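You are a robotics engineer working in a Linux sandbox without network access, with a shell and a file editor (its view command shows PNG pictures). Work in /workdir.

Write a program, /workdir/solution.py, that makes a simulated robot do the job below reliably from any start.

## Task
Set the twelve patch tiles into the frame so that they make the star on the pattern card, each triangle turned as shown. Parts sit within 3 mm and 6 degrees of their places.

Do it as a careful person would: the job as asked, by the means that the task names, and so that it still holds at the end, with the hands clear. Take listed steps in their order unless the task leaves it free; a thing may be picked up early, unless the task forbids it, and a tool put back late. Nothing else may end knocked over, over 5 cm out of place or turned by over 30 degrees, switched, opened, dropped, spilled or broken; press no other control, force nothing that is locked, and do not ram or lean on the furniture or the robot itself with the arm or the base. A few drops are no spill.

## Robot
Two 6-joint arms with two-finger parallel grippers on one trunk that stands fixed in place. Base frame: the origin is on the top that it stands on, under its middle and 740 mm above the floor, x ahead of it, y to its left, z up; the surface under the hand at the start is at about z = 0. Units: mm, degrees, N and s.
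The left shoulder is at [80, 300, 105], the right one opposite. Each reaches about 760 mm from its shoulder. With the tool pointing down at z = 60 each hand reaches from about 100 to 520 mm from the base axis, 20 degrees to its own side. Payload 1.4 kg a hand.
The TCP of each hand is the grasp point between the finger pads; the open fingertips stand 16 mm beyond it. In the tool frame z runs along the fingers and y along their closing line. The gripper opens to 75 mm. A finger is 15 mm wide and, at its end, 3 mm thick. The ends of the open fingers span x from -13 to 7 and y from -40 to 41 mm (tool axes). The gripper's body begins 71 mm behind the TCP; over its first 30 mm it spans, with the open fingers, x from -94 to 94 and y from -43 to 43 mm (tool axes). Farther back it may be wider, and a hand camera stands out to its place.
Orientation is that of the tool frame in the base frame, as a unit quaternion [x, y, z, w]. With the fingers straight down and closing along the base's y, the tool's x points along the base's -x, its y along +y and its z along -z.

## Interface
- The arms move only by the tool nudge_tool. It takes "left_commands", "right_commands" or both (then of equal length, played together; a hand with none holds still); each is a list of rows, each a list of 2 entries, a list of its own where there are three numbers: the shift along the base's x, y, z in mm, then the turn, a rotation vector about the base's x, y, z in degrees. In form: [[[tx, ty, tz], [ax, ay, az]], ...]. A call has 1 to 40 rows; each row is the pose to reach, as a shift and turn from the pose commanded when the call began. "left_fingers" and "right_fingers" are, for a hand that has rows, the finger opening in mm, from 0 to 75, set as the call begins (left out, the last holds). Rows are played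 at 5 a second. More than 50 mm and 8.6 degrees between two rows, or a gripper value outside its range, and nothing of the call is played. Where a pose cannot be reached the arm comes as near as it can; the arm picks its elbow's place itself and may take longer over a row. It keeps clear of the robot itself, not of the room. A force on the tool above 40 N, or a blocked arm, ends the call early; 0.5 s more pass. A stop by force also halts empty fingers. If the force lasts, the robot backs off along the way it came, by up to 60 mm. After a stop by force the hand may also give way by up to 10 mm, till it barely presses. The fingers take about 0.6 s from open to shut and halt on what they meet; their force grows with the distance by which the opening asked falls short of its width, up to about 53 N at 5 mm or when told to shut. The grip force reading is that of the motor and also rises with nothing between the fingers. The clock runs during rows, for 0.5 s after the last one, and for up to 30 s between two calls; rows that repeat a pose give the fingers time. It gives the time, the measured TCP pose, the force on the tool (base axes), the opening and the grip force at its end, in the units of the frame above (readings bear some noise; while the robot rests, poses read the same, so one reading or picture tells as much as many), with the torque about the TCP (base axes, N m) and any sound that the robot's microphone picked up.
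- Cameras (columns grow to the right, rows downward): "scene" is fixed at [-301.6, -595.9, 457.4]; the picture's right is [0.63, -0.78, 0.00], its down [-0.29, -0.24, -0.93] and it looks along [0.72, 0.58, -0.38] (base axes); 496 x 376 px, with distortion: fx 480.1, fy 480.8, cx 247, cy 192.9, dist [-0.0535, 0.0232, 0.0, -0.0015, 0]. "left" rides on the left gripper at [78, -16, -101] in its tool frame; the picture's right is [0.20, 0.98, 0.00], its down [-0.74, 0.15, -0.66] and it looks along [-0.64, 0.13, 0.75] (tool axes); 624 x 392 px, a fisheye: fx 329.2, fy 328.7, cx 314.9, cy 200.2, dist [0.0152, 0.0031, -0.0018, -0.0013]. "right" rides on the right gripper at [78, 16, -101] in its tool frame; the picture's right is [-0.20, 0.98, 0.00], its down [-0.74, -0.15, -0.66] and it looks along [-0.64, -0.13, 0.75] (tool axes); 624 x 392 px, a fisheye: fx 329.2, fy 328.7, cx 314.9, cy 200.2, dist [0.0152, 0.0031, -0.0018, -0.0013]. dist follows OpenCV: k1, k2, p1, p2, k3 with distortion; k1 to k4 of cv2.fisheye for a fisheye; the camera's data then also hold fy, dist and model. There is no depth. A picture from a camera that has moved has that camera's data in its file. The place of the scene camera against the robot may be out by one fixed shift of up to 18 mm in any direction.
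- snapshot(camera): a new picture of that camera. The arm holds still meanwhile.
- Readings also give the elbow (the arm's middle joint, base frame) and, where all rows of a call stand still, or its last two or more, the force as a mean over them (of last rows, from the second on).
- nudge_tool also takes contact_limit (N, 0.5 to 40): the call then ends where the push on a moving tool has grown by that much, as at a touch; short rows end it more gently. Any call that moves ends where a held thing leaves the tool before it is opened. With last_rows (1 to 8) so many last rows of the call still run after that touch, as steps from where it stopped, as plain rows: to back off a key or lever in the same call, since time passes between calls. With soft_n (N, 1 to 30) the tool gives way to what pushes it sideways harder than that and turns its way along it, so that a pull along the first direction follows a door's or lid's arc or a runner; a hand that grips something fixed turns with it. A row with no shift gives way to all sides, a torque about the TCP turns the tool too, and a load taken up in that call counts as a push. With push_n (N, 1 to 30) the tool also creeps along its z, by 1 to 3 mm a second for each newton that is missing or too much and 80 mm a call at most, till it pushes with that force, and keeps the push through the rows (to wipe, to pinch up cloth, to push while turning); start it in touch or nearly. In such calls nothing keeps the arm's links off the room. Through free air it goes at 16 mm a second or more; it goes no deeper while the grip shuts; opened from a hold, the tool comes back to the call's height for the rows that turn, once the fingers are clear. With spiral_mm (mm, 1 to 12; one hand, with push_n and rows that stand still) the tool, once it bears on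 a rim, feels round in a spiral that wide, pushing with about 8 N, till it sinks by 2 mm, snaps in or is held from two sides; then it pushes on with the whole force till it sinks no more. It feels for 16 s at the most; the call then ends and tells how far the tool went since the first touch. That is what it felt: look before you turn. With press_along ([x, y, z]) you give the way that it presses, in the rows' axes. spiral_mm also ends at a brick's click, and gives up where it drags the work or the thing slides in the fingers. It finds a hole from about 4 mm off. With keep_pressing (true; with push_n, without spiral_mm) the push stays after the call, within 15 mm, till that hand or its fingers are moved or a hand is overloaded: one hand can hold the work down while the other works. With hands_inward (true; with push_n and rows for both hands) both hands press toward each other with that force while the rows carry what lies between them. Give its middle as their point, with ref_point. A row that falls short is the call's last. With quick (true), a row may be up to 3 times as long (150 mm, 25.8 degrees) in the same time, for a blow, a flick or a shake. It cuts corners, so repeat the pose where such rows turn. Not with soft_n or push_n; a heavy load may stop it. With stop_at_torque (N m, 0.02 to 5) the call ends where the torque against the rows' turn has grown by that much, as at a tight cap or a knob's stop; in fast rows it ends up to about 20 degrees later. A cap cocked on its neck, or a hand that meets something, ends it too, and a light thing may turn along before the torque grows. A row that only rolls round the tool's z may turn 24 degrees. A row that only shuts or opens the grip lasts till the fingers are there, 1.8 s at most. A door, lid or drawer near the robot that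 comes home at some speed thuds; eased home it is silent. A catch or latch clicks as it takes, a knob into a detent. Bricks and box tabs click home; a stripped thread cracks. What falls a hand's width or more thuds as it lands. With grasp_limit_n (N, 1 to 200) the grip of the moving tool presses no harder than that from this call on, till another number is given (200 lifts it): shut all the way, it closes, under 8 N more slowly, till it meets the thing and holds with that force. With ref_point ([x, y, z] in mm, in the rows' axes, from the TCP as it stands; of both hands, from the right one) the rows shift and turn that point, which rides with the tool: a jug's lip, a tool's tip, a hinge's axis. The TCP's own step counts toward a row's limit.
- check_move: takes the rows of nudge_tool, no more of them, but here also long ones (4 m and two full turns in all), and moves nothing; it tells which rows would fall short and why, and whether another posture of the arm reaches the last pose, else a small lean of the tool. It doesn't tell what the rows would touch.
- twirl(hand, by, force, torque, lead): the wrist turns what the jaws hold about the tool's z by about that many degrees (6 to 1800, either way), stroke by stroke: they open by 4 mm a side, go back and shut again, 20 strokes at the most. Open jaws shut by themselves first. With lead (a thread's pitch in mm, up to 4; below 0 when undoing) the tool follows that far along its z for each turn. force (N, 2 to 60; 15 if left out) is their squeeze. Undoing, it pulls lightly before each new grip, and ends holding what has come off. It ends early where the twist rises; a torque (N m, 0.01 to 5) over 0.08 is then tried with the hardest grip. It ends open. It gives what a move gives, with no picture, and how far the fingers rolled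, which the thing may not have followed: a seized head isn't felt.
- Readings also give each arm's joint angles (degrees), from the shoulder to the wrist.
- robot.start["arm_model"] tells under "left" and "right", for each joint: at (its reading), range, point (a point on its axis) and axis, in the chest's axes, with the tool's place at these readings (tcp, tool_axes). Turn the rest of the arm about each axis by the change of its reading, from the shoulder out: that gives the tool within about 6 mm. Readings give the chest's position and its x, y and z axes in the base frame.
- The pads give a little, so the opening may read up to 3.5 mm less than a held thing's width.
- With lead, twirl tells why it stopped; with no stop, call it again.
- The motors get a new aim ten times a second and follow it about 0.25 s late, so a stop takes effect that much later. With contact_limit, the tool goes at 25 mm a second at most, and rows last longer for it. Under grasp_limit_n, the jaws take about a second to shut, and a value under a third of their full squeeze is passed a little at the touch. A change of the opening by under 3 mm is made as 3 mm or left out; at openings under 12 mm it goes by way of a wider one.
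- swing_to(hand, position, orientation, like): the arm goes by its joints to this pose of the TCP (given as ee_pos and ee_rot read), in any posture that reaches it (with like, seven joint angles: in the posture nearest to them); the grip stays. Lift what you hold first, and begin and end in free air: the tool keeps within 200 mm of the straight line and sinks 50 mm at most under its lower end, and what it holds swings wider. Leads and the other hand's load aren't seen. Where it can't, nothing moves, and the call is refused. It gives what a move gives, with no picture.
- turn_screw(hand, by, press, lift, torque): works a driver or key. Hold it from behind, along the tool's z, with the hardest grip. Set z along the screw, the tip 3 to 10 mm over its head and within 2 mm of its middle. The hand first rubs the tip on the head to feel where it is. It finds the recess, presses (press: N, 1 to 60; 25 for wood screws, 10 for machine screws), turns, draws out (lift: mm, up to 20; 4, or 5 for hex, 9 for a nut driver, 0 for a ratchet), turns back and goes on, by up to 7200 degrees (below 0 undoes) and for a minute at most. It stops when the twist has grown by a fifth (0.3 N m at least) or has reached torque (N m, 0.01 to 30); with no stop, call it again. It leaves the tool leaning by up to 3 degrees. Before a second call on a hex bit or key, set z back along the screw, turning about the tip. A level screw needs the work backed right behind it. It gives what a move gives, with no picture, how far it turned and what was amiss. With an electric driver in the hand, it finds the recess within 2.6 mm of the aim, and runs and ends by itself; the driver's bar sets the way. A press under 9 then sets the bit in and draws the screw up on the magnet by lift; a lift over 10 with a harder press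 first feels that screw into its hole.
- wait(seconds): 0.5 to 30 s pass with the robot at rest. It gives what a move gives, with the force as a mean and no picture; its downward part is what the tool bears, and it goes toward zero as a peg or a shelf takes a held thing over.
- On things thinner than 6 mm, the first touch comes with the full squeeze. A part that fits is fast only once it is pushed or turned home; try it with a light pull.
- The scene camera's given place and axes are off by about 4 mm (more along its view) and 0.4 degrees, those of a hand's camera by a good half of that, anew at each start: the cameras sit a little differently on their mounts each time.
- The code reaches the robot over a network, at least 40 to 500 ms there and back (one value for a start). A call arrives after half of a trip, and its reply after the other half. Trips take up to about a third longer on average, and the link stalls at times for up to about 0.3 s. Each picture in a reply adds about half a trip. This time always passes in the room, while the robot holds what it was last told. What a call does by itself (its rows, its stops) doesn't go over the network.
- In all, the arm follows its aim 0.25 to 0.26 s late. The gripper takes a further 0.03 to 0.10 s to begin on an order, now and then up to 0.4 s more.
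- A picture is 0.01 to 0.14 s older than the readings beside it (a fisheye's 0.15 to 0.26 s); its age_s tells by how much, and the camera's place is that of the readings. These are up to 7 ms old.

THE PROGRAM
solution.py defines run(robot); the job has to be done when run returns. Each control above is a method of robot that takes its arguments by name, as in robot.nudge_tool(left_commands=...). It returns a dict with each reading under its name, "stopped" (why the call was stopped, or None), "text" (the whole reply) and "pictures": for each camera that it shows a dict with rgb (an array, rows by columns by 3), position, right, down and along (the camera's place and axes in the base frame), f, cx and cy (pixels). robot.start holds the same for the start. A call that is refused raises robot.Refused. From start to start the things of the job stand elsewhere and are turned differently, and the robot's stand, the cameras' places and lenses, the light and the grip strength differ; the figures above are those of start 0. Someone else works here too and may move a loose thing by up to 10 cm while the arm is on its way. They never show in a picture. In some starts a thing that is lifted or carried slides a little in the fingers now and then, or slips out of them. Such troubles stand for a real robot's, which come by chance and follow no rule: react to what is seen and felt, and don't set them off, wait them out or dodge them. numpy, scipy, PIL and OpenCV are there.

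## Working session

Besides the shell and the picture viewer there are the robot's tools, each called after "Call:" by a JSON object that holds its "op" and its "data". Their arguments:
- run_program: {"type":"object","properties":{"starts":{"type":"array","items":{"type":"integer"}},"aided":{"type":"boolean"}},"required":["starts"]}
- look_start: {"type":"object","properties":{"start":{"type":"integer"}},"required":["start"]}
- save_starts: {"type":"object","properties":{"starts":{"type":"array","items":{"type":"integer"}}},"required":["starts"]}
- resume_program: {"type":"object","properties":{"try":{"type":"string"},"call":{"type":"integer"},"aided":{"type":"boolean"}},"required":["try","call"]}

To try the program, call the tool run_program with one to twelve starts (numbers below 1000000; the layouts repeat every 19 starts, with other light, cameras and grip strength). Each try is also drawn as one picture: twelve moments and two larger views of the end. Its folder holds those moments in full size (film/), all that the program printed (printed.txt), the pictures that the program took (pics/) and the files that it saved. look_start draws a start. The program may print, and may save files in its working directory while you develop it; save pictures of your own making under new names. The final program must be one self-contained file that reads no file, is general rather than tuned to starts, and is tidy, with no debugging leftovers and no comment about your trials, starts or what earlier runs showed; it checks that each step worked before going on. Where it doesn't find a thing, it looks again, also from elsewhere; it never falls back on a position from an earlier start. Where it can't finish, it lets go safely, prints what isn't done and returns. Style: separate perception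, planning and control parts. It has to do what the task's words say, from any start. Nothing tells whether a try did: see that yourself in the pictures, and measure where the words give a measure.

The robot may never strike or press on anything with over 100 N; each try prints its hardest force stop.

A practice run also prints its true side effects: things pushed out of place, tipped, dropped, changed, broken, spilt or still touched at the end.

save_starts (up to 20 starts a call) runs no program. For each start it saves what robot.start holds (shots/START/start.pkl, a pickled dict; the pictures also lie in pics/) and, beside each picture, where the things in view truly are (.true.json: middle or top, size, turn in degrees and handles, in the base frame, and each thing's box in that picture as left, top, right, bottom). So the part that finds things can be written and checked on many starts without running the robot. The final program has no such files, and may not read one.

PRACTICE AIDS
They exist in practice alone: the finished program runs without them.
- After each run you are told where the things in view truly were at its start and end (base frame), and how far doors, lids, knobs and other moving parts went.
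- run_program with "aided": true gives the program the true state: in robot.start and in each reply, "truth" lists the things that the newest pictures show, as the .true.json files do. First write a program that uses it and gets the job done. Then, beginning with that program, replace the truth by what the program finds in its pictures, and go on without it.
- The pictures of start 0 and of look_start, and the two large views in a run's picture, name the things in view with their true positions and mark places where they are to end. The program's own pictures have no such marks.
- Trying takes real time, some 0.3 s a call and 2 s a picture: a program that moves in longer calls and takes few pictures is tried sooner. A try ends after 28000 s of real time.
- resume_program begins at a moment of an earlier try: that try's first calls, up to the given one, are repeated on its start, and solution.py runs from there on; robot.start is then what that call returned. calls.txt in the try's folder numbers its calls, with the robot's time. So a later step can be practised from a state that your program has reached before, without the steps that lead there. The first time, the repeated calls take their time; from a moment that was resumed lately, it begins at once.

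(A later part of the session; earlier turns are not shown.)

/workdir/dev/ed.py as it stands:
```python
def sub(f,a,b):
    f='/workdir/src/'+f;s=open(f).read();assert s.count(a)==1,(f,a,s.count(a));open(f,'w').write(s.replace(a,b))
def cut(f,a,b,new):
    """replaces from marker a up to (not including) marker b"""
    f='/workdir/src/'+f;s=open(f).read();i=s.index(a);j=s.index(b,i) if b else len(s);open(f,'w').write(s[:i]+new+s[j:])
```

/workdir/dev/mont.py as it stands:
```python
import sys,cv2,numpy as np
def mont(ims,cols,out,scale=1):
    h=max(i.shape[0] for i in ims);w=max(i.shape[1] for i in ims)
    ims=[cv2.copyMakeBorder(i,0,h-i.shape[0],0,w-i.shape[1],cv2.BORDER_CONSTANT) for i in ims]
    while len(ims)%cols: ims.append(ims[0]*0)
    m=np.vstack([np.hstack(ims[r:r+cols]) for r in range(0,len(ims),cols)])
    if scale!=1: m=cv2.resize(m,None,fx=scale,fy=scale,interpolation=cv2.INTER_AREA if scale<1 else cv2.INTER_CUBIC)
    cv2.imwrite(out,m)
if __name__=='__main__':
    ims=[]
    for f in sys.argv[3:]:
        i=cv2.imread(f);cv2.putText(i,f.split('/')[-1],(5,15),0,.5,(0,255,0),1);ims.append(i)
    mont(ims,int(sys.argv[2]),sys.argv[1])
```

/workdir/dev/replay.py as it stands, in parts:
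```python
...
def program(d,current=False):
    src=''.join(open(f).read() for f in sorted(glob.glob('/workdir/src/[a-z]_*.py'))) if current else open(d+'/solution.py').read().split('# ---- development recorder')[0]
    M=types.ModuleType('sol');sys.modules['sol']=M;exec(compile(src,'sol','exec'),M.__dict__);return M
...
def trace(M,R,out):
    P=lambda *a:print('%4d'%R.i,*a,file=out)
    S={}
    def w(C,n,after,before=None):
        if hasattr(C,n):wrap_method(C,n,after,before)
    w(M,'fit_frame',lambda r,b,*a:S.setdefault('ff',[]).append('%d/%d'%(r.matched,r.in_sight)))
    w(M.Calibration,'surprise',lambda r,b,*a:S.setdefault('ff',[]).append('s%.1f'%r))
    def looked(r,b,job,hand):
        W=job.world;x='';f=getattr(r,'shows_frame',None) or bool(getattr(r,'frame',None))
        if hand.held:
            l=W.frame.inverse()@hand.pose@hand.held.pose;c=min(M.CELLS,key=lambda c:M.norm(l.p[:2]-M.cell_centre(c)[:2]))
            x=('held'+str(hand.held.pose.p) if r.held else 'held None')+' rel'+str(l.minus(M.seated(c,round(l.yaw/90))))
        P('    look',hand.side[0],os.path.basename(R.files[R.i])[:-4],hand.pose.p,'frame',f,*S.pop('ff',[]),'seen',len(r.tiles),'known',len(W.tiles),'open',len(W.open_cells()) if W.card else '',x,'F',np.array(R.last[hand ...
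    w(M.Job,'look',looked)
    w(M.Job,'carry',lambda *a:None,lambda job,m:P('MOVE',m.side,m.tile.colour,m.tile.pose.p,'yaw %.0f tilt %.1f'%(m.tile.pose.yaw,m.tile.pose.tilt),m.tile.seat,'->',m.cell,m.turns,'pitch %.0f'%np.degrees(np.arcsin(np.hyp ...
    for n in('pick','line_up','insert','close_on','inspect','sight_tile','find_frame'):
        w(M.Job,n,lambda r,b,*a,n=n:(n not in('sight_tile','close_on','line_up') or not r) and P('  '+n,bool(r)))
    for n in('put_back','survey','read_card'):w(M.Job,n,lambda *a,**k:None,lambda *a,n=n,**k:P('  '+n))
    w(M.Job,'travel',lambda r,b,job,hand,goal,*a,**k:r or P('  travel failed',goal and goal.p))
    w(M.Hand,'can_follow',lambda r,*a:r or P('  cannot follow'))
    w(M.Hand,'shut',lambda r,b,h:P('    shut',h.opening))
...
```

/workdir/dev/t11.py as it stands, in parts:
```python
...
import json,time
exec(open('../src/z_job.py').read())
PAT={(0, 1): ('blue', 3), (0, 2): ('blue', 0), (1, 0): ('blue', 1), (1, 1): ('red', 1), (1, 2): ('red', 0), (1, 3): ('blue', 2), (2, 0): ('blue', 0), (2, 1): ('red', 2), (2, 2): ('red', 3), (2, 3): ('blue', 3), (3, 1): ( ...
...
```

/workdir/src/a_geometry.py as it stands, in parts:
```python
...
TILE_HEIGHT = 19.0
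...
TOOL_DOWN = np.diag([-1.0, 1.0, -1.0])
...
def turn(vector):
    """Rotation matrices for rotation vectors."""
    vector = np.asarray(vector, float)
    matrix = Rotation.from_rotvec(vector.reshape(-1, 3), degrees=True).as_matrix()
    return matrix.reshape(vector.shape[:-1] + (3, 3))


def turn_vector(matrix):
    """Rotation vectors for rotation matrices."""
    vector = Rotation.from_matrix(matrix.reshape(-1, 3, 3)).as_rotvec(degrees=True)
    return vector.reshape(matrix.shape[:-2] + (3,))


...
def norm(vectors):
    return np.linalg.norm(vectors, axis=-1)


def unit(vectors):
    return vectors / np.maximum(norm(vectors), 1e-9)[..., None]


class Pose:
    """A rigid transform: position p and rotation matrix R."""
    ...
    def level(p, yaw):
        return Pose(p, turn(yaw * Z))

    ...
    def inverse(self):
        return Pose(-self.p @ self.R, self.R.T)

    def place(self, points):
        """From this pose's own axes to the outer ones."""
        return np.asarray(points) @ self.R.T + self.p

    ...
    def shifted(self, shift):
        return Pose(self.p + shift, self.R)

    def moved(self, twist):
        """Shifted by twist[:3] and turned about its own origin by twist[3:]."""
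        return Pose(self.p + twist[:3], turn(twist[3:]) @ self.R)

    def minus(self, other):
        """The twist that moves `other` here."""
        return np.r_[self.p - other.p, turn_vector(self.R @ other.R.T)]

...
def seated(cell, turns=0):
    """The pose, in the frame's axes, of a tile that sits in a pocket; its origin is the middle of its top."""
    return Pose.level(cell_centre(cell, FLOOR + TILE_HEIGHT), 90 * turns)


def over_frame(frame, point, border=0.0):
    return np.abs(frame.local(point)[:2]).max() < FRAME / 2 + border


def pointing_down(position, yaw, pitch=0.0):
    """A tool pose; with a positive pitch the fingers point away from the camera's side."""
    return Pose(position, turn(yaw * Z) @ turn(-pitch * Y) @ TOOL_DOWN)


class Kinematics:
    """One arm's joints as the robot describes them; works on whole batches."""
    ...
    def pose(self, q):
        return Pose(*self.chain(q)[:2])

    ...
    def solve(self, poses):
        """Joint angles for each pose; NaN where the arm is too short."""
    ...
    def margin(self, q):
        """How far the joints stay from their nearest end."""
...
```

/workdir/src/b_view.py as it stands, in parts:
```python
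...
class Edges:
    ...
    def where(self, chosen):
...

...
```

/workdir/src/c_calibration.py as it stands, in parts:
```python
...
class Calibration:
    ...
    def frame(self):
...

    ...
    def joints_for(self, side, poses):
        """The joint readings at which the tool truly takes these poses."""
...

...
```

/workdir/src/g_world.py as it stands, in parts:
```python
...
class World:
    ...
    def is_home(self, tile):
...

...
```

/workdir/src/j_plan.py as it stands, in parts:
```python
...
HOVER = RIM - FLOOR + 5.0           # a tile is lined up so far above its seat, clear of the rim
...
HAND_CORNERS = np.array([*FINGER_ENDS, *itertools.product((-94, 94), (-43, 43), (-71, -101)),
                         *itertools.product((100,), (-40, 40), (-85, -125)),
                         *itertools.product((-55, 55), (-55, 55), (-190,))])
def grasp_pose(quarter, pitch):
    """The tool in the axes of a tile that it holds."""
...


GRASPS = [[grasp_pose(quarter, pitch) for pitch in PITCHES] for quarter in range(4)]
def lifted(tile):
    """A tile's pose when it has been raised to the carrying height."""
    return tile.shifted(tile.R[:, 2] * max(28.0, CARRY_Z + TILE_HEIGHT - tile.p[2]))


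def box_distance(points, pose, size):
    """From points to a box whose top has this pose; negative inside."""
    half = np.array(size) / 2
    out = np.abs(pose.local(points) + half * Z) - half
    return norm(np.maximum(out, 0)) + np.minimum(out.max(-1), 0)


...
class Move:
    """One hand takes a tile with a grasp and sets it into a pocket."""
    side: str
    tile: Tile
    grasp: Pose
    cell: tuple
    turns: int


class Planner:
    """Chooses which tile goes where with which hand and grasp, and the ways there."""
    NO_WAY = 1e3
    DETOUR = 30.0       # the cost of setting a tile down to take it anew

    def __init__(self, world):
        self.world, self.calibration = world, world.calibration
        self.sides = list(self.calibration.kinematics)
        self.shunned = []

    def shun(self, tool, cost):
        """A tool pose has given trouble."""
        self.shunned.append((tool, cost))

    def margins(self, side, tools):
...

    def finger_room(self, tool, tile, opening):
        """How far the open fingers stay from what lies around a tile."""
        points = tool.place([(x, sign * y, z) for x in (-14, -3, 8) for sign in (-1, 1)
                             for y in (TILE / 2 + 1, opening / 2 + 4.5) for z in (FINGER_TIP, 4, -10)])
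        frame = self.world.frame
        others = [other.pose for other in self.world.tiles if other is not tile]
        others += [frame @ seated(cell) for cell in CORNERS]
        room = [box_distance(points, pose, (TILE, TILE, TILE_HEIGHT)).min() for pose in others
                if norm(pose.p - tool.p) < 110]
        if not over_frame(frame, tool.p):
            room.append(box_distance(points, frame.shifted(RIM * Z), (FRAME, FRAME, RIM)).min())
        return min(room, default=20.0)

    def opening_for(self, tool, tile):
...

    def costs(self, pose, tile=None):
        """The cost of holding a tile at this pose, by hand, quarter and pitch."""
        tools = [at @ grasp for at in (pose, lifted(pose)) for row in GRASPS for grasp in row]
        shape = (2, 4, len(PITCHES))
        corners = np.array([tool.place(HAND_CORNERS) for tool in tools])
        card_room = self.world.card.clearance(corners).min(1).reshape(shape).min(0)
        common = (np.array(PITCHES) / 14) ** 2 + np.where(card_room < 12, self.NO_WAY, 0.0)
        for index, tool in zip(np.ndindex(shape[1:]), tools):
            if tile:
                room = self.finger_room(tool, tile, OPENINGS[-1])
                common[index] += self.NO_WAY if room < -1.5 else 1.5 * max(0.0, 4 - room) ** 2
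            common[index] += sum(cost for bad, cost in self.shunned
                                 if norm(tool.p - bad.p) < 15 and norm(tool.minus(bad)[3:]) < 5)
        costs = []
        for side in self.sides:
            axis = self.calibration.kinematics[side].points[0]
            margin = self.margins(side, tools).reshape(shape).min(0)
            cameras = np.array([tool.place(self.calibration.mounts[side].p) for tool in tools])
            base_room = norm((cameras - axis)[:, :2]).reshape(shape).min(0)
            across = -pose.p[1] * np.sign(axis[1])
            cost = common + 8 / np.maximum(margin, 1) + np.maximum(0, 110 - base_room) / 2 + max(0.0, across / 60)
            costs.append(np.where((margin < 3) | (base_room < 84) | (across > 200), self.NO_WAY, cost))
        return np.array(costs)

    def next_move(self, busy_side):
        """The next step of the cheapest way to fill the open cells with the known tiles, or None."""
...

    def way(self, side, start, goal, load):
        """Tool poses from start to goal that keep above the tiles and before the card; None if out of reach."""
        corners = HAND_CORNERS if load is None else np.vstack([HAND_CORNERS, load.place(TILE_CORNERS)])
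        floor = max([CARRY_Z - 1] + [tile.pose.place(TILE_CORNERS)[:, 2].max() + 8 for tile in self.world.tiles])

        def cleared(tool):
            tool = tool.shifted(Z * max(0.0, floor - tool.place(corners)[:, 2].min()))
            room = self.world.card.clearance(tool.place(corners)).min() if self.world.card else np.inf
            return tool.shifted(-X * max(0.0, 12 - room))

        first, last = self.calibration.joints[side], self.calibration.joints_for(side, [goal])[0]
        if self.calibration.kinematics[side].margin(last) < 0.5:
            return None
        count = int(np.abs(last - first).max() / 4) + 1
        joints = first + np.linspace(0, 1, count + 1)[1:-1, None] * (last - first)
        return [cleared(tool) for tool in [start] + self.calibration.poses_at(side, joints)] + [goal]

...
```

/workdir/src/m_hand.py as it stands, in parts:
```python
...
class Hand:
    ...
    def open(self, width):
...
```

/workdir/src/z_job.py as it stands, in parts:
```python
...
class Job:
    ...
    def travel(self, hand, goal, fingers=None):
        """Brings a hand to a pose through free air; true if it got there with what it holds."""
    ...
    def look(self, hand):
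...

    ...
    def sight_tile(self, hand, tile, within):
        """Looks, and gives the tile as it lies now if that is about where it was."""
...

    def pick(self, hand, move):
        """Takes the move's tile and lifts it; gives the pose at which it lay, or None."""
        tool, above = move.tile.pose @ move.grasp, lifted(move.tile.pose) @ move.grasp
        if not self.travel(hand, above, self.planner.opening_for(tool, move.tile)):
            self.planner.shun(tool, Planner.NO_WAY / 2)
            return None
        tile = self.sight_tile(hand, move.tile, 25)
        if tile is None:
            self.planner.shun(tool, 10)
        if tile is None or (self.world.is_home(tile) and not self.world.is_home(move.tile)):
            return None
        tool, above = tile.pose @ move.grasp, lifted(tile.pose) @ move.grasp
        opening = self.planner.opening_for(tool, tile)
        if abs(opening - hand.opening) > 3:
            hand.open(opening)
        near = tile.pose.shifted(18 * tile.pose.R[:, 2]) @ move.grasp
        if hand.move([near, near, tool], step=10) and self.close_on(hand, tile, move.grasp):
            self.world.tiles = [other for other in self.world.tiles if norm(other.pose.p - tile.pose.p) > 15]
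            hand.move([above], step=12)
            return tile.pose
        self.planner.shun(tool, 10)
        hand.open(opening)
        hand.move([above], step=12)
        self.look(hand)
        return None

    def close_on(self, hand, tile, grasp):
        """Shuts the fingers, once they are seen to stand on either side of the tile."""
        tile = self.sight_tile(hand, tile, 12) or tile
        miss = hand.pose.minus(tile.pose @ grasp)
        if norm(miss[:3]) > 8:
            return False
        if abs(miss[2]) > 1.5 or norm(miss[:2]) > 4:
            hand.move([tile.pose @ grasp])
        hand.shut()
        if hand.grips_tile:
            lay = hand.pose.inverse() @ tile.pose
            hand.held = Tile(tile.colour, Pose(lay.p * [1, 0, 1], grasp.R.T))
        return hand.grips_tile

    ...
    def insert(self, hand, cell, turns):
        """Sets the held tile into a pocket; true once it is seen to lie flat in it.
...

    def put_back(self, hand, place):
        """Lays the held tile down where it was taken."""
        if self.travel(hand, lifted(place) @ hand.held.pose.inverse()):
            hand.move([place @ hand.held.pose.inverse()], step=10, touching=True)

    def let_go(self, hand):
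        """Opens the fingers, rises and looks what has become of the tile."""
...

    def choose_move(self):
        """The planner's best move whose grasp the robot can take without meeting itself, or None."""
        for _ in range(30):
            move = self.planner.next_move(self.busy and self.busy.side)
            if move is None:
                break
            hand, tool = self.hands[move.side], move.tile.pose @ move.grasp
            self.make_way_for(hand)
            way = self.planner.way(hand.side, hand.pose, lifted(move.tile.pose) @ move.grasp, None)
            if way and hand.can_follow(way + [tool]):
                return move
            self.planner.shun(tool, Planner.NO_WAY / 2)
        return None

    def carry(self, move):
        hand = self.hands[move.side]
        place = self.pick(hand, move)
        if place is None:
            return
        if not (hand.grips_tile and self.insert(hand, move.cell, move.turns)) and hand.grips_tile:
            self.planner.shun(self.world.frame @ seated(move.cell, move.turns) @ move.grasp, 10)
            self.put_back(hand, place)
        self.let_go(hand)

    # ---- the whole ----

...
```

```bash
cd /workdir; ls shots shots/0 shots/0/pics; python3 -c "
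import json;print(json.dumps(json.load(open('shots/0/pics/000_scene.true.json')))[:1800])"
```

```text
shots:
0
1
10
11
12
13
14
15
16
17
18
2
3
4
5
6
7
8
9

shots/0:
pics
start.pkl

shots/0/pics:
000_left.json
000_left.png
000_left.true.json
000_right.json
000_right.png
000_right.true.json
000_scene.json
000_scene.png
000_scene.true.json
{"time_s": 0.0, "things": [{"name": "red patch tile", "centre": [430.0, -165.0, 18.0], "size": [45.0, 45.0, 19.0], "yaw": -83.0, "tilt": 0, "foot_top_z": [8.0, 27.0], "box": [292, 226, 320, 248]}, {"name": "blue patch tile", "centre": [470.0, -252.0, 18.0], "size": [45.0, 45.0, 19.0], "yaw": -166.0, "tilt": 0, "foot_top_z": [8.0, 27.0], "box": [340, 231, 369, 254]}, {"name": "blue patch tile", "centre": [457.0, 234.0, 18.0], "size": [45.0, 45.0, 19.0], "yaw": 158.0, "tilt": 0, "foot_top_z": [8.0, 27.0], "box": [165, 179, 188, 195]}, {"name": "red patch tile", "centre": [265.0, 210.0, 18.0], "size": [45.0, 45.0, 19.0], "yaw": -176.0, "tilt": 0, "foot_top_z": [8.0, 27.0], "box": [105, 205, 134, 223]}, {"name": "blue patch tile", "centre": [339.0, 236.0, 18.0], "size": [45.0, 45.0, 19.0], "yaw": 176.0, "tilt": 0, "foot_top_z": [8.0, 27.0], "box": [125, 192, 153, 210]}, {"name": "blue patch tile", "centre": [301.0, -321.0, 18.0], "size": [45.0, 45.0, 19.0], "yaw": -81.0, "tilt": 0, "foot_top_z": [8.0, 27.0], "box": [327, 279, 363, 309]}, {"name": "red patch tile", "centre": [289.0, 335.0, 18.0], "size": [45.0, 45.0, 19.0], "yaw": 135.0, "tilt": 0, "foot_top_z": [8.0, 27.0], "box": [84, 190, 107, 204]}, {"name": "blue patch tile", "centre": [378.0, -351.0, 18.0], "size": [45.0, 45.0, 19.0], "yaw": 102.0, "tilt": 0, "foot_top_z": [8.0, 27.0], "box": [366, 266, 399, 294]}, {"name": "blue patch tile", "centre": [201.0, -309.0, 18.0], "size": [45.0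, 45.0, 19.0], "yaw": 178.0, "tilt": 0, "foot_top_z": [8.0, 27.0], "box": [284, 303, 326, 339]}, {"name": "red patch tile", "centre": [495.0, -323.0, 18.0], "size": [45.0, 45.0, 19.0], "yaw": -80.0, "tilt": 0, "foot_top_z": [8.0, 27.0], "box": [380, 237, 410, 260]}, {"name": "blue patch tile", "centre": [411.0, 389.0, 18.0], "size": [4
```

```bash
cd /workdir; python3 - <<'E'
import json,glob
import numpy as np
np.set_printoptions(suppress=True,linewidth=200,precision=1)
P=[]
for s in range(19):
    T={}
    for f in glob.glob(f'shots/{s}/pics/*.true.json'):
        for t in json.load(open(f))['things']:
            if 'centre' in t:T[(t['name'],tuple(t['centre']))]=t
    b=[t for k,t in T.items() if 'purple' in k[0]][0]
    if s==0:print(b)
    c=np.array(b['centre'])
    for k,t in T.items():
        if 'tile' in k[0]:P.append((s,*(np.array(t['centre'])-c*[1,1,0]),*c[:2],t['tilt'],t['yaw']))
P=np.array(P);print(len(P),P[:,1].min(),P[:,1].max(),np.abs(P[:,2]).min(),np.abs(P[:,2]).max())
print(P[P[:,6]>2])
E
```

```text
{'name': 'purple work board', 'centre': [345.0, 30.0, 4.0], 'size': [800.0, 310.0, 8.0], 'yaw': -90.0, 'tilt': 0, 'foot_top_z': [0.0, 8.0], 'box': [-65, -128, 648, 205]}Traceback (most recent call last):
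  File "<stdin>", line 10, in <module>
IndexError: list index out of range
```

```bash
cd /workdir; python3 - <<'E'
import json,glob
import numpy as np
np.set_printoptions(suppress=True,linewidth=200,precision=1)
P=[]
for s in range(19):
    T={}
    for f in glob.glob(f'shots/{s}/pics/*.true.json'):
        for t in json.load(open(f))['things']:
            if 'centre' in t:T[(t['name'],tuple(t['centre']))]=t
    b=[t for k,t in T.items() if 'patch frame' in k[0] or 'purple' in k[0]]
    if not b:print(s,set(k[0] for k in T));continue
    c=np.array(b[0]['centre'])
    for k,t in T.items():
        if 'tile' in k[0]:P.append((s,*(np.array(t['centre'])-c*[1,1,0]),*c[:2],t['tilt'],t['yaw']))
P=np.array(P);print(len(P),P[:,1].min(),P[:,1].max(),np.abs(P[:,2]).min(),np.abs(P[:,2]).max())
print(P[P[:,6]>2])
E
```

```text
225 -166.0 166.0 168.0 388.0
[[   1. -159. -333.   17.  345.   30.   20.   93.]
 [   1. -162.  239.   16.  345.   30.   15.  102.]
 [   2. -160.  185.   16.  345.   30.   20.    2.]
 [   4.  160. -305.   16.  295.   30.   14.  124.]
 [   4.  158.  303.   17.  295.   30.   16.  -28.]
 [   6.  165.  319.   15.  295.  -20.   13.  111.]
 [   7.  157.  313.   17.  295.  -20.   16.  124.]
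 [   9.  158. -258.   17.  295.  -20.   20. -173.]
 [   9.  166.  315.   15.  295.  -20.   12. -126.]
 [  10. -159.  215.   17.  345.  -20.   16.   25.]
 [  10. -166. -198.   15.  345.  -20.   13.   25.]
 [  11. -160.  201.   16.  345.  -70.   15.   66.]
 [  11. -159. -323.   17.  345.  -70.   15.  -35.]
 [  13. -160. -186.   16.  345.  -70.   14.  139.]
 [  13.  164. -388.   16.  345.  -70.   13.  129.]
 [  15.  163. -335.   16.  345.  -70.   13.   37.]
 [  17. -162.  209.   16.  345.   30.   14.  -63.]
 [  18. -161.  206.   16.  345.  -70.   18.  -95.]]
```

```bash
cd /workdir; cat > dev/t30.py <<'E'
import sys;sys.path.insert(0,'/workdir/dev')
from load import *
st=pickle.load(open('/workdir/shots/0/start.pkl','rb'));arm=Kinematics(st,'right')
def best(tile,pitches,rolls,lift):
    tools=[tile@Pose(R=turn(r*turn(90*q*Z)@X))@grasp_pose(q,p) for q in range(4) for p in pitches for r in rolls]
    low=np.array([t.place(HAND_CORNERS[4:])[:,2].min() for t in tools])
    m=arm.margin(arm.solve(tools))
    if lift=='normal':up=[t.shifted(tile.R[:,2]*44) for t in tools]
    elif lift=='tool':up=[t.shifted(t.R[:,2]*44/t.R[2,2]) for t in tools]
    else:up=[t.shifted(Z*44-lift*unit((t.p-arm.points[0])*[1,1,0])) for t in tools]
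    m=np.minimum(m,arm.margin(arm.solve(up)))
    return np.where(low>32,m,-90).max()
base=(0,10,18,25,-15,-25)
for x,y,tilt in((509,-458,13),(504,-458,20),(508,-405,13),(504,-300,20),(500,-458,0),(540,-458,0),(580,-400,0)):
    print(x,y,tilt)
    for name,a in dict(now=(base,(0,),'normal'),tool=(base,(0,),'tool'),inw=(base,(0,),35),p33=(base+(33,-33),(0,),35),p40=(base+(33,-33,40,-40),(0,),35),roll8=(base,(0,8,-8),35),both=(base+(33,-33),(0,8,-8),35),roll14=(base+(33,-33),(0,14,-14),35)).items():
        print('   %-7s'%name,np.round([best(Pose([x+4*(tilt>0),y,26 if x<520 else 19],turn(tilt*Y)@turn(yaw*Z)),*a) for yaw in range(0,90,10)]))
E
python3 dev/t30.py
```

```text
509 -458 13
   now     [ 9.  5. -1. -5.  4.  8. 11. 12. 12.]
   tool    [15. 11.  5.  2. 10. 14. 17. 18. 17.]
   inw     [21. 18. 14. 13. 17. 20. 22. 23. 23.]
   p33     [34. 30. 25. 24. 30. 34. 36. 37. 36.]
   p40     [45. 41. 34. 33. 40. 45. 47. 48. 48.]
   roll8   [26. 25. 23. 23. 25. 26. 25. 23. 25.]
   both    [38. 37. 34. 33. 36. 38. 38. 37. 38.]
   roll14  [42. 41. 40. 39. 41. 42. 40. 37. 40.]
504 -458 20
   now     [-41. -29.  -4.  -6. -25. -36. -48. -59. -52.]
   tool    [-40. -28.  -3.  -6. -13. -36.  -3.  -1.  -2.]
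   inw     [ 9.  5. -1. -6.  4.  9. 11. 11. 11.]
   p33     [23. 19. 14. 13. 19. 23. 25. 26. 25.]
   p40     [34. 30. 24. 23. 30. 34. 37. 38. 37.]
   roll8   [14. 14. 12. 11. 14. 14. 14. 12. 14.]
   both    [28. 26. 23. 22. 26. 28. 28. 26. 28.]
   roll14  [31. 31. 29. 29. 31. 31. 30. 27. 30.]
508 -405 13
   now     [15. 13.  9.  3.  6. 11. 14. 16. 16.]
   tool    [19. 17. 13.  7. 10. 15. 18. 20. 21.]
   inw     [24. 22. 19. 15. 17. 21. 23. 25. 25.]
   p33     [37. 34. 30. 24. 28. 33. 36. 38. 38.]
   p40     [47. 44. 39. 33. 37. 43. 47. 49. 49.]
   roll8   [27. 27. 26. 24. 25. 27. 27. 26. 26.]
   both    [39. 39. 37. 33. 35. 38. 39. 39. 39.]
   roll14  [42. 43. 42. 39. 41. 42. 42. 40. 39.]
504 -300 20
   now     [ 1.  0. -3. -7. -3. -3. -7. -3.  0.]
   tool    [ 8.  7.  5.  0. -3. -3.  0.  5.  7.]
   inw     [15. 14. 13. 10.  6.  6. 10. 13. 14.]
   p33     [28. 27. 25. 21. 16. 16. 21. 25. 27.]
   p40     [39. 38. 35. 31. 25. 25. 31. 35. 38.]
   roll8   [15. 17. 17. 17. 15. 15. 17. 17. 17.]
   both    [28. 29. 29. 27. 24. 24. 27. 29. 29.]
   roll14  [28. 31. 32. 32. 30. 30. 32. 32. 31.]
500 -458 0
   now     [40. 37. 33. 33. 37. 39. 41. 42. 41.]
   tool    [42. 38. 34. 34. 38. 41. 43. 44. 43.]
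   inw     [43. 41. 37. 37. 40. 43. 45. 45. 45.]
   p33     [55. 52. 46. 46. 51. 55. 57. 58. 57.]
   p40     [55. 52. 46. 46. 51. 55. 57. 58. 57.]
   roll8   [48. 47. 45. 45. 47. 48. 47. 45. 47.]
   both    [59. 58. 55. 54. 58. 59. 59. 58. 59.]
   roll14  [55. 52. 51. 51. 52. 55. 57. 58. 57.]
540 -458 0
   now     [36. 33. 29. 27. 31. 35. 37. 38. 37.]
   tool    [39. 36. 31. 29. 34. 38. 40. 41. 41.]
   inw     [41. 38. 35. 33. 37. 40. 42. 43. 43.]
   p33     [54. 51. 46. 43. 49. 53. 56. 57. 56.]
   p40     [54. 51. 46. 43. 49. 53. 56. 57. 56.]
   roll8   [46. 45. 44. 43. 45. 46. 45. 43. 45.]
   both    [54. 51. 46. 43. 49. 53. 56. 57. 56.]
   roll14  [54. 51. 50. 50. 50. 53. 56. 57. 56.]
580 -400 0
   now     [32. 30. 26. 20. 21. 27. 30. 32. 33.]
   tool    [36. 34. 30. 24. 25. 31. 34. 37. 37.]
   inw     [39. 37. 34. 29. 30. 34. 37. 39. 40.]
   p33     [54. 51. 47. 41. 42. 48. 52. 54. 54.]
   p40     [54. 51. 47. 41. 42. 48. 52. 54. 54.]
   roll8   [42. 42. 42. 40. 40. 42. 42. 42. 40.]
   both    [54. 51. 47. 41. 42. 48. 52. 54. 54.]
   roll14  [54. 51. 47. 47. 47. 48. 52. 54. 54.]
```

```bash
cd /workdir; for s in 16 17 18 19; do echo == $s; grep -v ' look \|shut\|pick True\|insert True\|find_frame True\|read_card' /tmp/trace_12_$s.txt | cut -c1-110; done; sed -n '/^ 20[5-9]/,/^ 23/p' /tmp/trace_12_17.txt | cut -c1-190
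```

```text
== 16
   6   survey
  21   survey
  26 MOVE right blue [ 292.7 -148.8   28. ] yaw -85 tilt 2.3 None -> (3, 1) 2 pitch 10
  43 MOVE right blue [ 248.  -329.8   23.5] yaw 40 tilt 5.1 None -> (2, 0) 0 pitch 0
  61 MOVE right red [ 437.6 -295.2   28. ] yaw -73 tilt 0.5 None -> (2, 1) 2 pitch 0
  78 MOVE right blue [ 209.2 -168.1   27.7] yaw 85 tilt 1.5 None -> (1, 0) 1 pitch 0
  97 MOVE right red [ 449.  -172.2   25.4] yaw -13 tilt 0.5 None -> (1, 2) 0 pitch 10
 118 MOVE right blue [ 359.2 -337.9   26. ] yaw 11 tilt 0.7 None -> (0, 1) 3 pitch 0
 137 MOVE left blue [369.1 225.7  27.6] yaw -131 tilt 0.9 None -> (3, 2) 1 pitch 0
 153 MOVE left blue [278.9 222.2  25.5] yaw -158 tilt 0.4 None -> (2, 3) 3 pitch 0
 171 MOVE left red [346.  363.6  27. ] yaw -132 tilt 2.4 None -> (2, 2) 3 pitch 0
 188 MOVE left blue [196.7 247.7  25.9] yaw 90 tilt 0.5 None -> (1, 3) 2 pitch 0
 204 MOVE left red [430.  403.8  24.7] yaw -115 tilt 0.8 None -> (1, 1) 1 pitch 0
 224 MOVE left blue [236.1 316.7  18.6] yaw -11 tilt 0.3 None -> (0, 2) 0 pitch 0
 254   inspect True
== 17
   6   survey
  21   survey
  22 MOVE right blue [ 346.3 -137.8   26.7] yaw -150 tilt 0.7 None -> (2, 0) 0 pitch 0
  39 MOVE right red [ 329.7 -248.2   27.1] yaw -120 tilt 0.5 None -> (2, 1) 2 pitch 10
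  57 MOVE right blue [ 460.1 -279.2   26.6] yaw -159 tilt 0.4 None -> (1, 0) 1 pitch 0
  74 MOVE right red [ 452.4 -161.6   24.3] yaw -28 tilt 0.6 None -> (1, 1) 1 pitch 10
  90 MOVE right blue [ 251.8 -285.5   26.2] yaw 103 tilt 1.1 None -> (0, 1) 3 pitch 0
 106 MOVE right blue [ 248.3 -161.4   25.7] yaw 86 tilt 0.9 None -> (0, 2) 0 pitch 0
 123 MOVE left blue [238.6 357.5  27.5] yaw -132 tilt 1.3 None -> (3, 2) 1 pitch 0
 143 MOVE left blue [364.1 231.   25.6] yaw -147 tilt 0.7 None -> (3, 1) 2 pitch 10
 159 MOVE left blue [368.6 371.   27.7] yaw -23 tilt 1.5 None -> (2, 3) 3 pitch 0
 175 MOVE left red [394.7 298.7  25.4] yaw 179 tilt 0.6 None -> (2, 2) 3 pitch 0
 194 MOVE left blue [290.2 214.3  25.4] yaw -165 tilt 1.1 None -> (1, 3) 2 pitch 0
 210 MOVE left red [168.7 233.7  25.2] yaw 118 tilt 14.1 None -> (1, 2) 0 pitch 0
 216   pick False
 217   cannot follow
 218   cannot follow
 219   cannot follow
 220 MOVE left red [166.4 241.9  26. ] yaw 119 tilt 14.0 None -> (1, 2) 0 pitch 15
 250   inspect True
== 18
   6   survey
  21   survey
  28 MOVE right blue [ 456.9 -431.2   28.8] yaw 161 tilt 0.8 None -> (3, 1) 2 pitch 0
  47 MOVE right blue [ 351.3 -436.6   27.2] yaw 4 tilt 0.3 None -> (3, 2) 1 pitch 10
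  64 MOVE right red [ 215.8 -260.3   26.8] yaw 178 tilt 0.7 None -> (2, 1) 2 pitch 0
  83 MOVE right blue [177.5 131.9  24.1] yaw 85 tilt 18.7 None -> (2, 0) 0 pitch 0
 101 MOVE right blue [ 283.8 -271.2   26.5] yaw 101 tilt 0.4 None -> (1, 0) 1 pitch 0
 117 MOVE right red [ 480.2 -259.    26.5] yaw -154 tilt 0.5 None -> (1, 1) 1 pitch 0
 133 MOVE right blue [ 191.3 -353.5   27.4] yaw 37 tilt 0.3 None -> (0, 1) 3 pitch 0
 139   pick False
 140 MOVE right blue [ 189.2 -354.4   27.8] yaw 36 tilt 0.4 None -> (0, 1) 3 pitch 15
 160 MOVE left blue [444.7 116.1  26.8] yaw -23 tilt 1.4 None -> (2, 3) 3 pitch 10
 178 MOVE left red [473.4 292.8  25.3] yaw -121 tilt 0.4 None -> (2, 2) 3 pitch 10
 196 MOVE left blue [352.7 152.3  25.7] yaw -49 tilt 0.9 None -> (1, 3) 2 pitch 0
 220 MOVE left red [264.8 171.9  27. ] yaw -138 tilt 0.4 None -> (1, 2) 0 pitch 0
 237 MOVE left blue [343.1 303.1  28.1] yaw 35 tilt 1.0 None -> (0, 2) 0 pitch 0
 268   inspect True
== 19
   6   survey
  21   survey
  28 MOVE right blue [ 208.2 -306.2   25.4] yaw -1 tilt 0.6 None -> (2, 0) 0 pitch 0
  44 MOVE right red [ 504.  -317.7   24.6] yaw 100 tilt 1.1 None -> (2, 1) 2 pitch 10
  63 MOVE right blue [ 387.2 -345.7   28. ] yaw -77 tilt 2.2 None -> (1, 0) 1 pitch 0
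  81 MOVE right red [ 435.4 -159.4   27.4] yaw 98 tilt 0.6 None -> (1, 1) 1 pitch 0
  97 MOVE right blue [ 477.3 -246.2   26.3] yaw 16 tilt 0.6 None -> (0, 1) 3 pitch 0
 114 MOVE right blue [ 309.  -317.2   26.5] yaw 100 tilt 0.1 None -> (0, 2) 0 pitch 0
 131 MOVE left blue [405.4 393.6  27.3] yaw 89 tilt 0.7 None -> (3, 2) 1 pitch 10
 150 MOVE left blue [293.7 415.3  28.3] yaw 149 tilt 1.0 None -> (3, 1) 2 pitch 10
 168 MOVE left blue [336.  238.8  26.9] yaw -4 tilt 3.0 None -> (2, 3) 3 pitch 0
 185 MOVE left red [234.5 322.9  27.3] yaw -47 tilt 0.2 None -> (2, 2) 3 pitch 0
 201 MOVE left red [263.7 212.2  26.6] yaw 5 tilt 0.3 None -> (1, 2) 0 pitch 0
 217 MOVE left blue [453.4 238.9  28.1] yaw -21 tilt 1.4 None -> (1, 3) 2 pitch 0
 247   inspect True
 206     look l 243_left [305.  130.4  44.1] frame True 182/184 s1.0 seen 2 known 11 open 2 held[-4.4 -0.3  7.1] rel[-0.3 -0.5 -0.  -0.3  0.3  0. ] F [-0.9  0.4  2.4]
 206   insert True
 209     look l 246_left [304.5 128.3  72.2] frame True 227/251 s0.7 seen 4 known 12 open 1  F [-2.3  1.9 -1.8]
 210 MOVE left red [168.7 233.7  25.2] yaw 118 tilt 14.1 None -> (1, 2) 0 pitch 0
 212     look l 250_left [152.5 235.3  74.8] frame True 147/186 s1.6 seen 5 known 12 open 1  F [ 0.9 -1.1  0.5]
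 216     look l 254_left [153.9 236.6  69.7] frame True 157/185 s0.8 seen 5 known 12 open 1  F [-0.1 -1.4  0.8]
 216   pick False
 217   cannot follow
 218   cannot follow
 219   cannot follow
 220 MOVE left red [166.4 241.9  26. ] yaw 119 tilt 14.0 None -> (1, 2) 0 pitch 15
 222     look l 260_left [155.6 243.3  78.5] frame True 183/188 s1.1 seen 5 known 12 open 1  F [-2.2 -1.4 -1.8]
 224     look l 263_left [164.6 243.   34.8] frame True 168/173 s1.6 seen 3 known 12 open 1  F [-1.3  0.1  0.5]
 225     shut 42.9
 226   pick True
 228     look l 267_left [306.1  64.5  80.3] frame True 135/135 s1.3 seen 8 known 11 open 1 held[-1.8  0.1  8.9] rel[-0.5 -1.3 34.1  0.   0.2  0.2] F [-2.2  1.7 -0.9]
 230     look l 269_left [306.   66.4  58.6] frame True 123/123 s1.6 seen 6 known 11 open 1 held[-1.8  0.1  8.9] rel[-0.5  0.5 12.3  0.2  0.1  0. ] F [0.  0.3 0.6]
```

```bash
cd /workdir; PYTHONPATH=dev python3 - <<'E'
from ed import *
sub('j_plan.py','tile.shifted(tile.R[:, 2] * max(28.0,','tile.shifted(Z * max(28.0,')
sub('j_plan.py','''    """One hand takes a tile with a grasp and sets it into a pocket."""
    side: str
    tile: Tile
    grasp: Pose
    cell: tuple
    turns: int
''','''    """One hand takes a tile with a grasp and sets it into a pocket, or else on a spot of the board."""
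    side: str
    tile: Tile
    grasp: Pose
    cell: tuple = None
    turns: int = 0
    spot: Pose = None
''')
sub('j_plan.py','''    def way(self, side''','''    def shifting_move(self):
        """A move that lays an awkward tile on a free spot, from where it is easier to take; or None.

        This needs no exact hold, so a leaning tile is grasped as if it stood more upright.
        """
        world = self.world
        spots = [world.frame.place([x, y, TILE_HEIGHT + 2]) for x in (-70, 0, 70) for y in (-290, -210, 210, 290)]
        spots = [spot for spot in spots if all(norm(spot - tile.pose.p) > 80 for tile in world.tiles)]
        least, move = self.NO_WAY, None
        for tile in (tile for tile in world.tiles if not world.is_home(tile)):
            righting = unit(np.cross(tile.pose.R[:, 2], Z)) * min(tile.pose.tilt, 10)
            upright = tile.pose.moved(np.r_[0 * Z, righting])
            pick = self.costs(upright, tile)
            for place in (Pose.level(spot, tile.pose.yaw) for spot in spots):
                costs = pick + self.costs(place)
                if costs.min() < least:
                    least, (side, quarter, pitch) = costs.min(), np.unravel_index(costs.argmin(), costs.shape)
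                    grasp = tile.pose.inverse() @ upright @ GRASPS[quarter][pitch]
                    move = Move(self.sides[side], tile, grasp, spot=place @ upright.inverse() @ tile.pose)
        return move

    def way(self, side''')
sub('z_job.py','''    def put_back(self, hand, place):
        """Lays the held tile down where it was taken."""
''','''    def lay_down(self, hand, place):
''')
sub('z_job.py','self.planner.next_move(self.busy and self.busy.side)','self.planner.next_move(self.busy and self.busy.side) or self.planner.shifting_move()')
cut('z_job.py','        if not (hand.grips_tile and self.insert','        self.let_go(hand)\n\n    # ---- the whole','''        if move.spot and hand.grips_tile:
            self.lay_down(hand, move.spot)
        elif hand.grips_tile and not self.insert(hand, move.cell, move.turns) and hand.grips_tile:
            self.planner.shun(self.world.frame @ seated(move.cell, move.turns) @ move.grasp, 10)
            self.lay_down(hand, place)
''')
E
sed -i "s/for n in('put_back',/for n in('put_back','lay_down',/" dev/replay.py
cat > dev/t29.py <<'E'
import sys;sys.path.insert(0,'/workdir/dev')
from replay import *
M=program(None,True)
for s in sys.argv[2:]:
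    W,sh=pickle.load(open('/tmp/world_%s_%s.pkl'%(sys.argv[1],s),'rb'));P=M.Planner(W)
    print(P.next_move('left'));t=time.time();m=P.shifting_move();print(time.time()-t,m.side,m.spot.p,m.spot.tilt,M.turn_vector(m.grasp.R@M.TOOL_DOWN.T))
    tools=[m.tile.pose@m.grasp,M.lifted(m.tile.pose)@m.grasp,m.spot@m.grasp];print(P.margins(m.side,tools),[t.R[:,2]*100 for t in tools],[t.place(M.FINGER_ENDS)[:,2] for t in tools])
E
python3 dev/t29.py 12 13 15; dev/build.sh
```

```text
Move(side='right', tile=Tile(colour='red', pose=<sol.Pose object at 0x7f7199216930>, doubt=np.float64(1.6208931119236427), seat=((1, 1), 1)), grasp=<sol.Pose object at 0x7f7199214a10>, cell=(2, 1), turns=2, spot=None)
0.2416234016418457 right [ 348.3 -368.4   29.1] 9.999999999999975 [  7.9 -24.   -1.3]
[24. 13. 45.] [array([ 13.4, -24.3, -96.1]), array([ 13.4, -24.3, -96.1]), array([ 19.2, -24.2, -95.1])] [array([25.1, 21.6, 19.6, 16.1]), array([69.3, 65.9, 63.9, 60.4]), array([26.1, 26.1, 19.9, 19.9])]
None
0.23911690711975098 right [ 355.2 -358.3   29.4] 10.000000000001075 [ 25.1 -13.4  87.2]
[19.9  9.  41. ] [array([ 11.7, -24.4, -96.3]), array([ 11.7, -24.4, -96.3]), array([ 18.2, -25. , -95.1])] [array([24.3, 20.6, 19. , 15.3]), array([69.4, 65.7, 64.1, 60.4]), array([26.4, 26.4, 20.3, 20.3])]
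1597 solution.py
```

```bash
cd /workdir; cat > /tmp/a.py <<'E'
import sys;sys.path.insert(0,'/workdir/dev')
from load import *
st=pickle.load(open('/workdir/shots/0/start.pkl','rb'));arm=Kinematics(st,'right');print(arm.axes,arm.points,arm.home,arm.limits.T,sep='\n')
for pitch,yaw in((0,0),(10,0),(25,45)):
    print(pitch,yaw)
    for x in range(470,640,10):
        q=arm.solve([pointing_down([x,-300,35],yaw,pitch)])[0];print(x,q,arm.margin(q))
        if np.isnan(q[0]):break
E
python3 /tmp/a.py
```

```text
[[ 0.  0.  1.]
 [-0.  1.  0.]
 [-0.  1.  0.]
 [-0.  1.  0.]
 [-1. -0.  0.]
 [-0.  0. -1.]]
[[  60.  -300.    64.1]
 [  80.  -299.9  105. ]
 [ 191.1 -299.6  344.5]
 [ 441.9 -298.8  371.1]
 [ 481.3 -298.7  297.1]
 [ 441.7 -298.8  261.8]]
[ 0.17 24.88 72.83 82.4  89.85  0.38]
[[-148.  -88.    2.  -88.    2. -118.]
 [ 173.  118.  175.   88.  178.  118.]]
0 0
470 [ 0.   43.75 64.66 71.6  90.    0.01] 16.404415349436192
480 [ 0.   46.64 59.61 73.75 90.    0.01] 14.247502206527088
490 [ 0.   49.83 53.94 76.24 90.    0.01] 11.762981785472903
500 [ 0.   53.44 47.36 79.2  90.    0.01] 8.796152463775059
510 [ 0.   57.84 39.15 83.02 90.    0.01] 4.9832020930882095
520 [ 0.   64.38 26.52 89.11 90.    0.01] -1.1050314719890935
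530 [nan nan nan nan nan nan] -90.0
10 0
470 [ 0.   33.   81.55 55.46 90.    0.01] 32.536708786231486
480 [ 0.   35.34 77.81 56.86 90.    0.01] 31.13886686433014
490 [ 0.   37.76 73.85 58.39 90.    0.01] 29.607310547349186
500 [ 0.   40.31 69.62 60.08 90.    0.01] 27.919720976729366
510 [ 0.   42.99 65.06 61.96 90.    0.01] 26.04417587431928
520 [ 0.   45.88 60.05 64.08 90.    0.01] 23.924210849667418
530 [ 0.   49.03 54.47 66.51 90.    0.01] 21.49221877267678
540 [ 0.   52.59 48.01 69.4  90.    0.01] 18.59845096328681
550 [ 0.   56.89 40.03 73.09 90.    0.01] 14.913746575665243
560 [ 0.   63.04 28.23 78.74 90.    0.01] 9.259860985075477
570 [nan nan nan nan nan nan] -90.0
25 45
470 [ -3.17  23.52  96.85  42.35  71.64 -45.35] 45.64872934340255
480 [ -3.09  25.62  93.81  43.28  71.67 -45.27] 44.724720084729455
490 [ -3.02  27.75  90.64  44.29  71.69 -45.2 ] 43.71351638999363
500 [ -2.94  29.92  87.35  45.39  71.71 -45.13] 42.609641633864555
510 [ -2.88  32.14  83.9   46.59  71.73 -45.06] 41.40568917078366
520 [ -2.81  34.42  80.28  47.91  71.75 -44.99] 40.086305744263086
530 [ -2.75  36.78  76.47  49.35  71.77 -44.93] 38.648696935480814
540 [ -2.69  39.23  72.42  50.93  71.79 -44.87] 37.06989451682364
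550 [ -2.63  41.81  68.08  52.68  71.8  -44.81] 35.32451160779931
560 [ -2.58  44.54  63.38  54.62  71.82 -44.76] 33.37544504792558
570 [ -2.52  47.5   58.2   56.83  71.84 -44.7 ] 31.165328532788465
580 [ -2.47  50.76  52.35  59.4   71.85 -44.65] 28.597690418949952
590 [ -2.42  54.52  45.46  62.51  71.87 -44.6 ] 25.487054755492466
600 [ -2.38  59.22  36.62  66.64  71.88 -44.56] 21.358138759897116
610 [ -2.33  67.58  20.26  74.62  71.89 -44.51] 13.37837415084914
620 [nan nan nan nan nan nan] -90.0
```

```bash
cd /workdir; PYTHONPATH=dev python3 - <<'E'
from ed import *
sub('j_plan.py','''def box_distance(''','''def approach(tile, grasp):
    """The tool pose from which the fingers go straight down their own length to a lying tile."""
    tool = tile @ grasp
    return tool.shifted(tool.R[:, 2] / tool.R[2, 2] * (lifted(tile).p[2] - tile.p[2]))


def box_distance(''')
cut('j_plan.py','    def shun(self','    def finger_room','''    def shun(self, tool, trouble=1):
        """A tool pose has given trouble; its cost grows steeply if it does so again."""
        self.shunned += [tool] * trouble

    def margins(self, side, tools):
        """How far the joints stay from their ends, and the elbow from being stretched."""
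        joints = self.calibration.joints_for(side, tools)
        return np.fmin(self.calibration.kinematics[side].margin(joints), joints[:, 2] - self.LEAST_BEND)

''')
sub('j_plan.py','''    DETOUR = 30.0       # the cost of setting a tile down to take it anew
''','''    DETOUR = 30.0       # the cost of setting a tile down to take it anew
    LEAST_BEND = 30.0   # of the elbow, so that some reach is to spare
''')
sub('j_plan.py','''        """The cost of holding a tile at this pose, by hand, quarter and pitch."""
        tools = [at @ grasp for at in (pose, lifted(pose)) for row in GRASPS for grasp in row]
''','''        """The cost of taking this tile from a pose, or else of setting one down there; by hand, quarter and pitch."""
        grasps = [grasp for row in GRASPS for grasp in row]
        tools = [pose @ grasp for grasp in grasps]
        tools += [approach(pose, grasp) if tile else lifted(pose) @ grasp for grasp in grasps]
''')
sub('j_plan.py','''            common[index] += sum(cost for bad, cost in self.shunned
                                 if norm(tool.p - bad.p) < 15 and norm(tool.minus(bad)[3:]) < 5)
''','''            troubles = sum(norm(tool.p - bad.p) < 15 and norm(tool.minus(bad)[3:]) < 5 for bad in self.shunned)
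            common[index] += 10 * troubles ** 3
''')
cut('z_job.py','        tool, above = move.tile.pose @ move.grasp','    def close_on','''        tool = move.tile.pose @ move.grasp
        if not self.travel(hand, approach(move.tile.pose, move.grasp), self.planner.opening_for(tool, move.tile)):
            self.planner.shun(tool, 3)
            return None
        tile = self.sight_tile(hand, move.tile, 25)
        if tile is None:
            self.planner.shun(tool)
        if tile is None or (self.world.is_home(tile) and not self.world.is_home(move.tile)):
            return None
        tool, above = tile.pose @ move.grasp, approach(tile.pose, move.grasp)
        opening = self.planner.opening_for(tool, tile)
        if abs(opening - hand.opening) > 3:
            hand.open(opening)
        near = tool.shifted(-18 * tool.R[:, 2])
        if hand.move([near, near, tool], step=10) and self.close_on(hand, tile, move.grasp):
            self.world.tiles = [other for other in self.world.tiles if norm(other.pose.p - tile.pose.p) > 15]
            out_of_pocket = [tool.shifted(HOVER * Z)] if over_frame(self.world.frame, tile.pose.p) else []
            hand.move(out_of_pocket + [above], step=12)
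            return tile.pose
        self.planner.shun(tool)
        hand.open(opening)
        hand.move([above], step=12)
        self.look(hand)
        return None

''')
sub('z_job.py','hand.pose, lifted(move.tile.pose) @ move.grasp, None)','hand.pose, approach(move.tile.pose, move.grasp), None)')
sub('z_job.py','self.planner.shun(tool, Planner.NO_WAY / 2)','self.planner.shun(tool, 4)')
sub('z_job.py','@ move.grasp, 10)','@ move.grasp)')
E
grep -n 'shun' src/*.py; sed -i 's/M.lifted(m.tile.pose)@m.grasp/M.approach(m.tile.pose,m.grasp)/' dev/t29.py; python3 dev/t29.py 12 13 15
```

```text
src/j_plan.py:64:        self.shunned = []
src/j_plan.py:66:    def shun(self, tool, trouble=1):
src/j_plan.py:68:        self.shunned += [tool] * trouble
src/j_plan.py:104:            troubles = sum(norm(tool.p - bad.p) < 15 and norm(tool.minus(bad)[3:]) < 5 for bad in self.shunned)
src/z_job.py:120:            self.planner.shun(tool, 3)
src/z_job.py:124:            self.planner.shun(tool)
src/z_job.py:137:        self.planner.shun(tool)
src/z_job.py:228:            self.planner.shun(tool, 4)
src/z_job.py:239:            self.planner.shun(self.world.frame @ seated(move.cell, move.turns) @ move.grasp)
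src/z_job.py:273:                self.planner.shunned.clear()
Move(side='right', tile=Tile(colour='red', pose=<sol.Pose object at 0x7f9481c16930>, doubt=np.float64(1.6208931119236427), seat=((1, 1), 1)), grasp=<sol.Pose object at 0x7f9481c14a10>, cell=(2, 1), turns=2, spot=None)
0.25873327255249023 right [ 348.3 -368.4   29.1] 9.999999999999975 [  7.9 -24.   -1.3]
[24.  15.5 45. ] [array([ 13.4, -24.3, -96.1]), array([ 13.4, -24.3, -96.1]), array([ 19.2, -24.2, -95.1])] [array([25.1, 21.6, 19.6, 16.1]), array([69.3, 65.9, 63.9, 60.4]), array([26.1, 26.1, 19.9, 19.9])]
None
0.258730411529541 right [ 355.2 -358.3   29.4] 10.000000000001075 [ 25.1 -13.4  87.2]
[19.9 10.5 41. ] [array([ 11.7, -24.4, -96.3]), array([ 11.7, -24.4, -96.3]), array([ 18.2, -25. , -95.1])] [array([24.3, 20.6, 19. , 15.3]), array([69.4, 65.7, 64.1, 60.4]), array([26.4, 26.4, 20.3, 20.3])]
```

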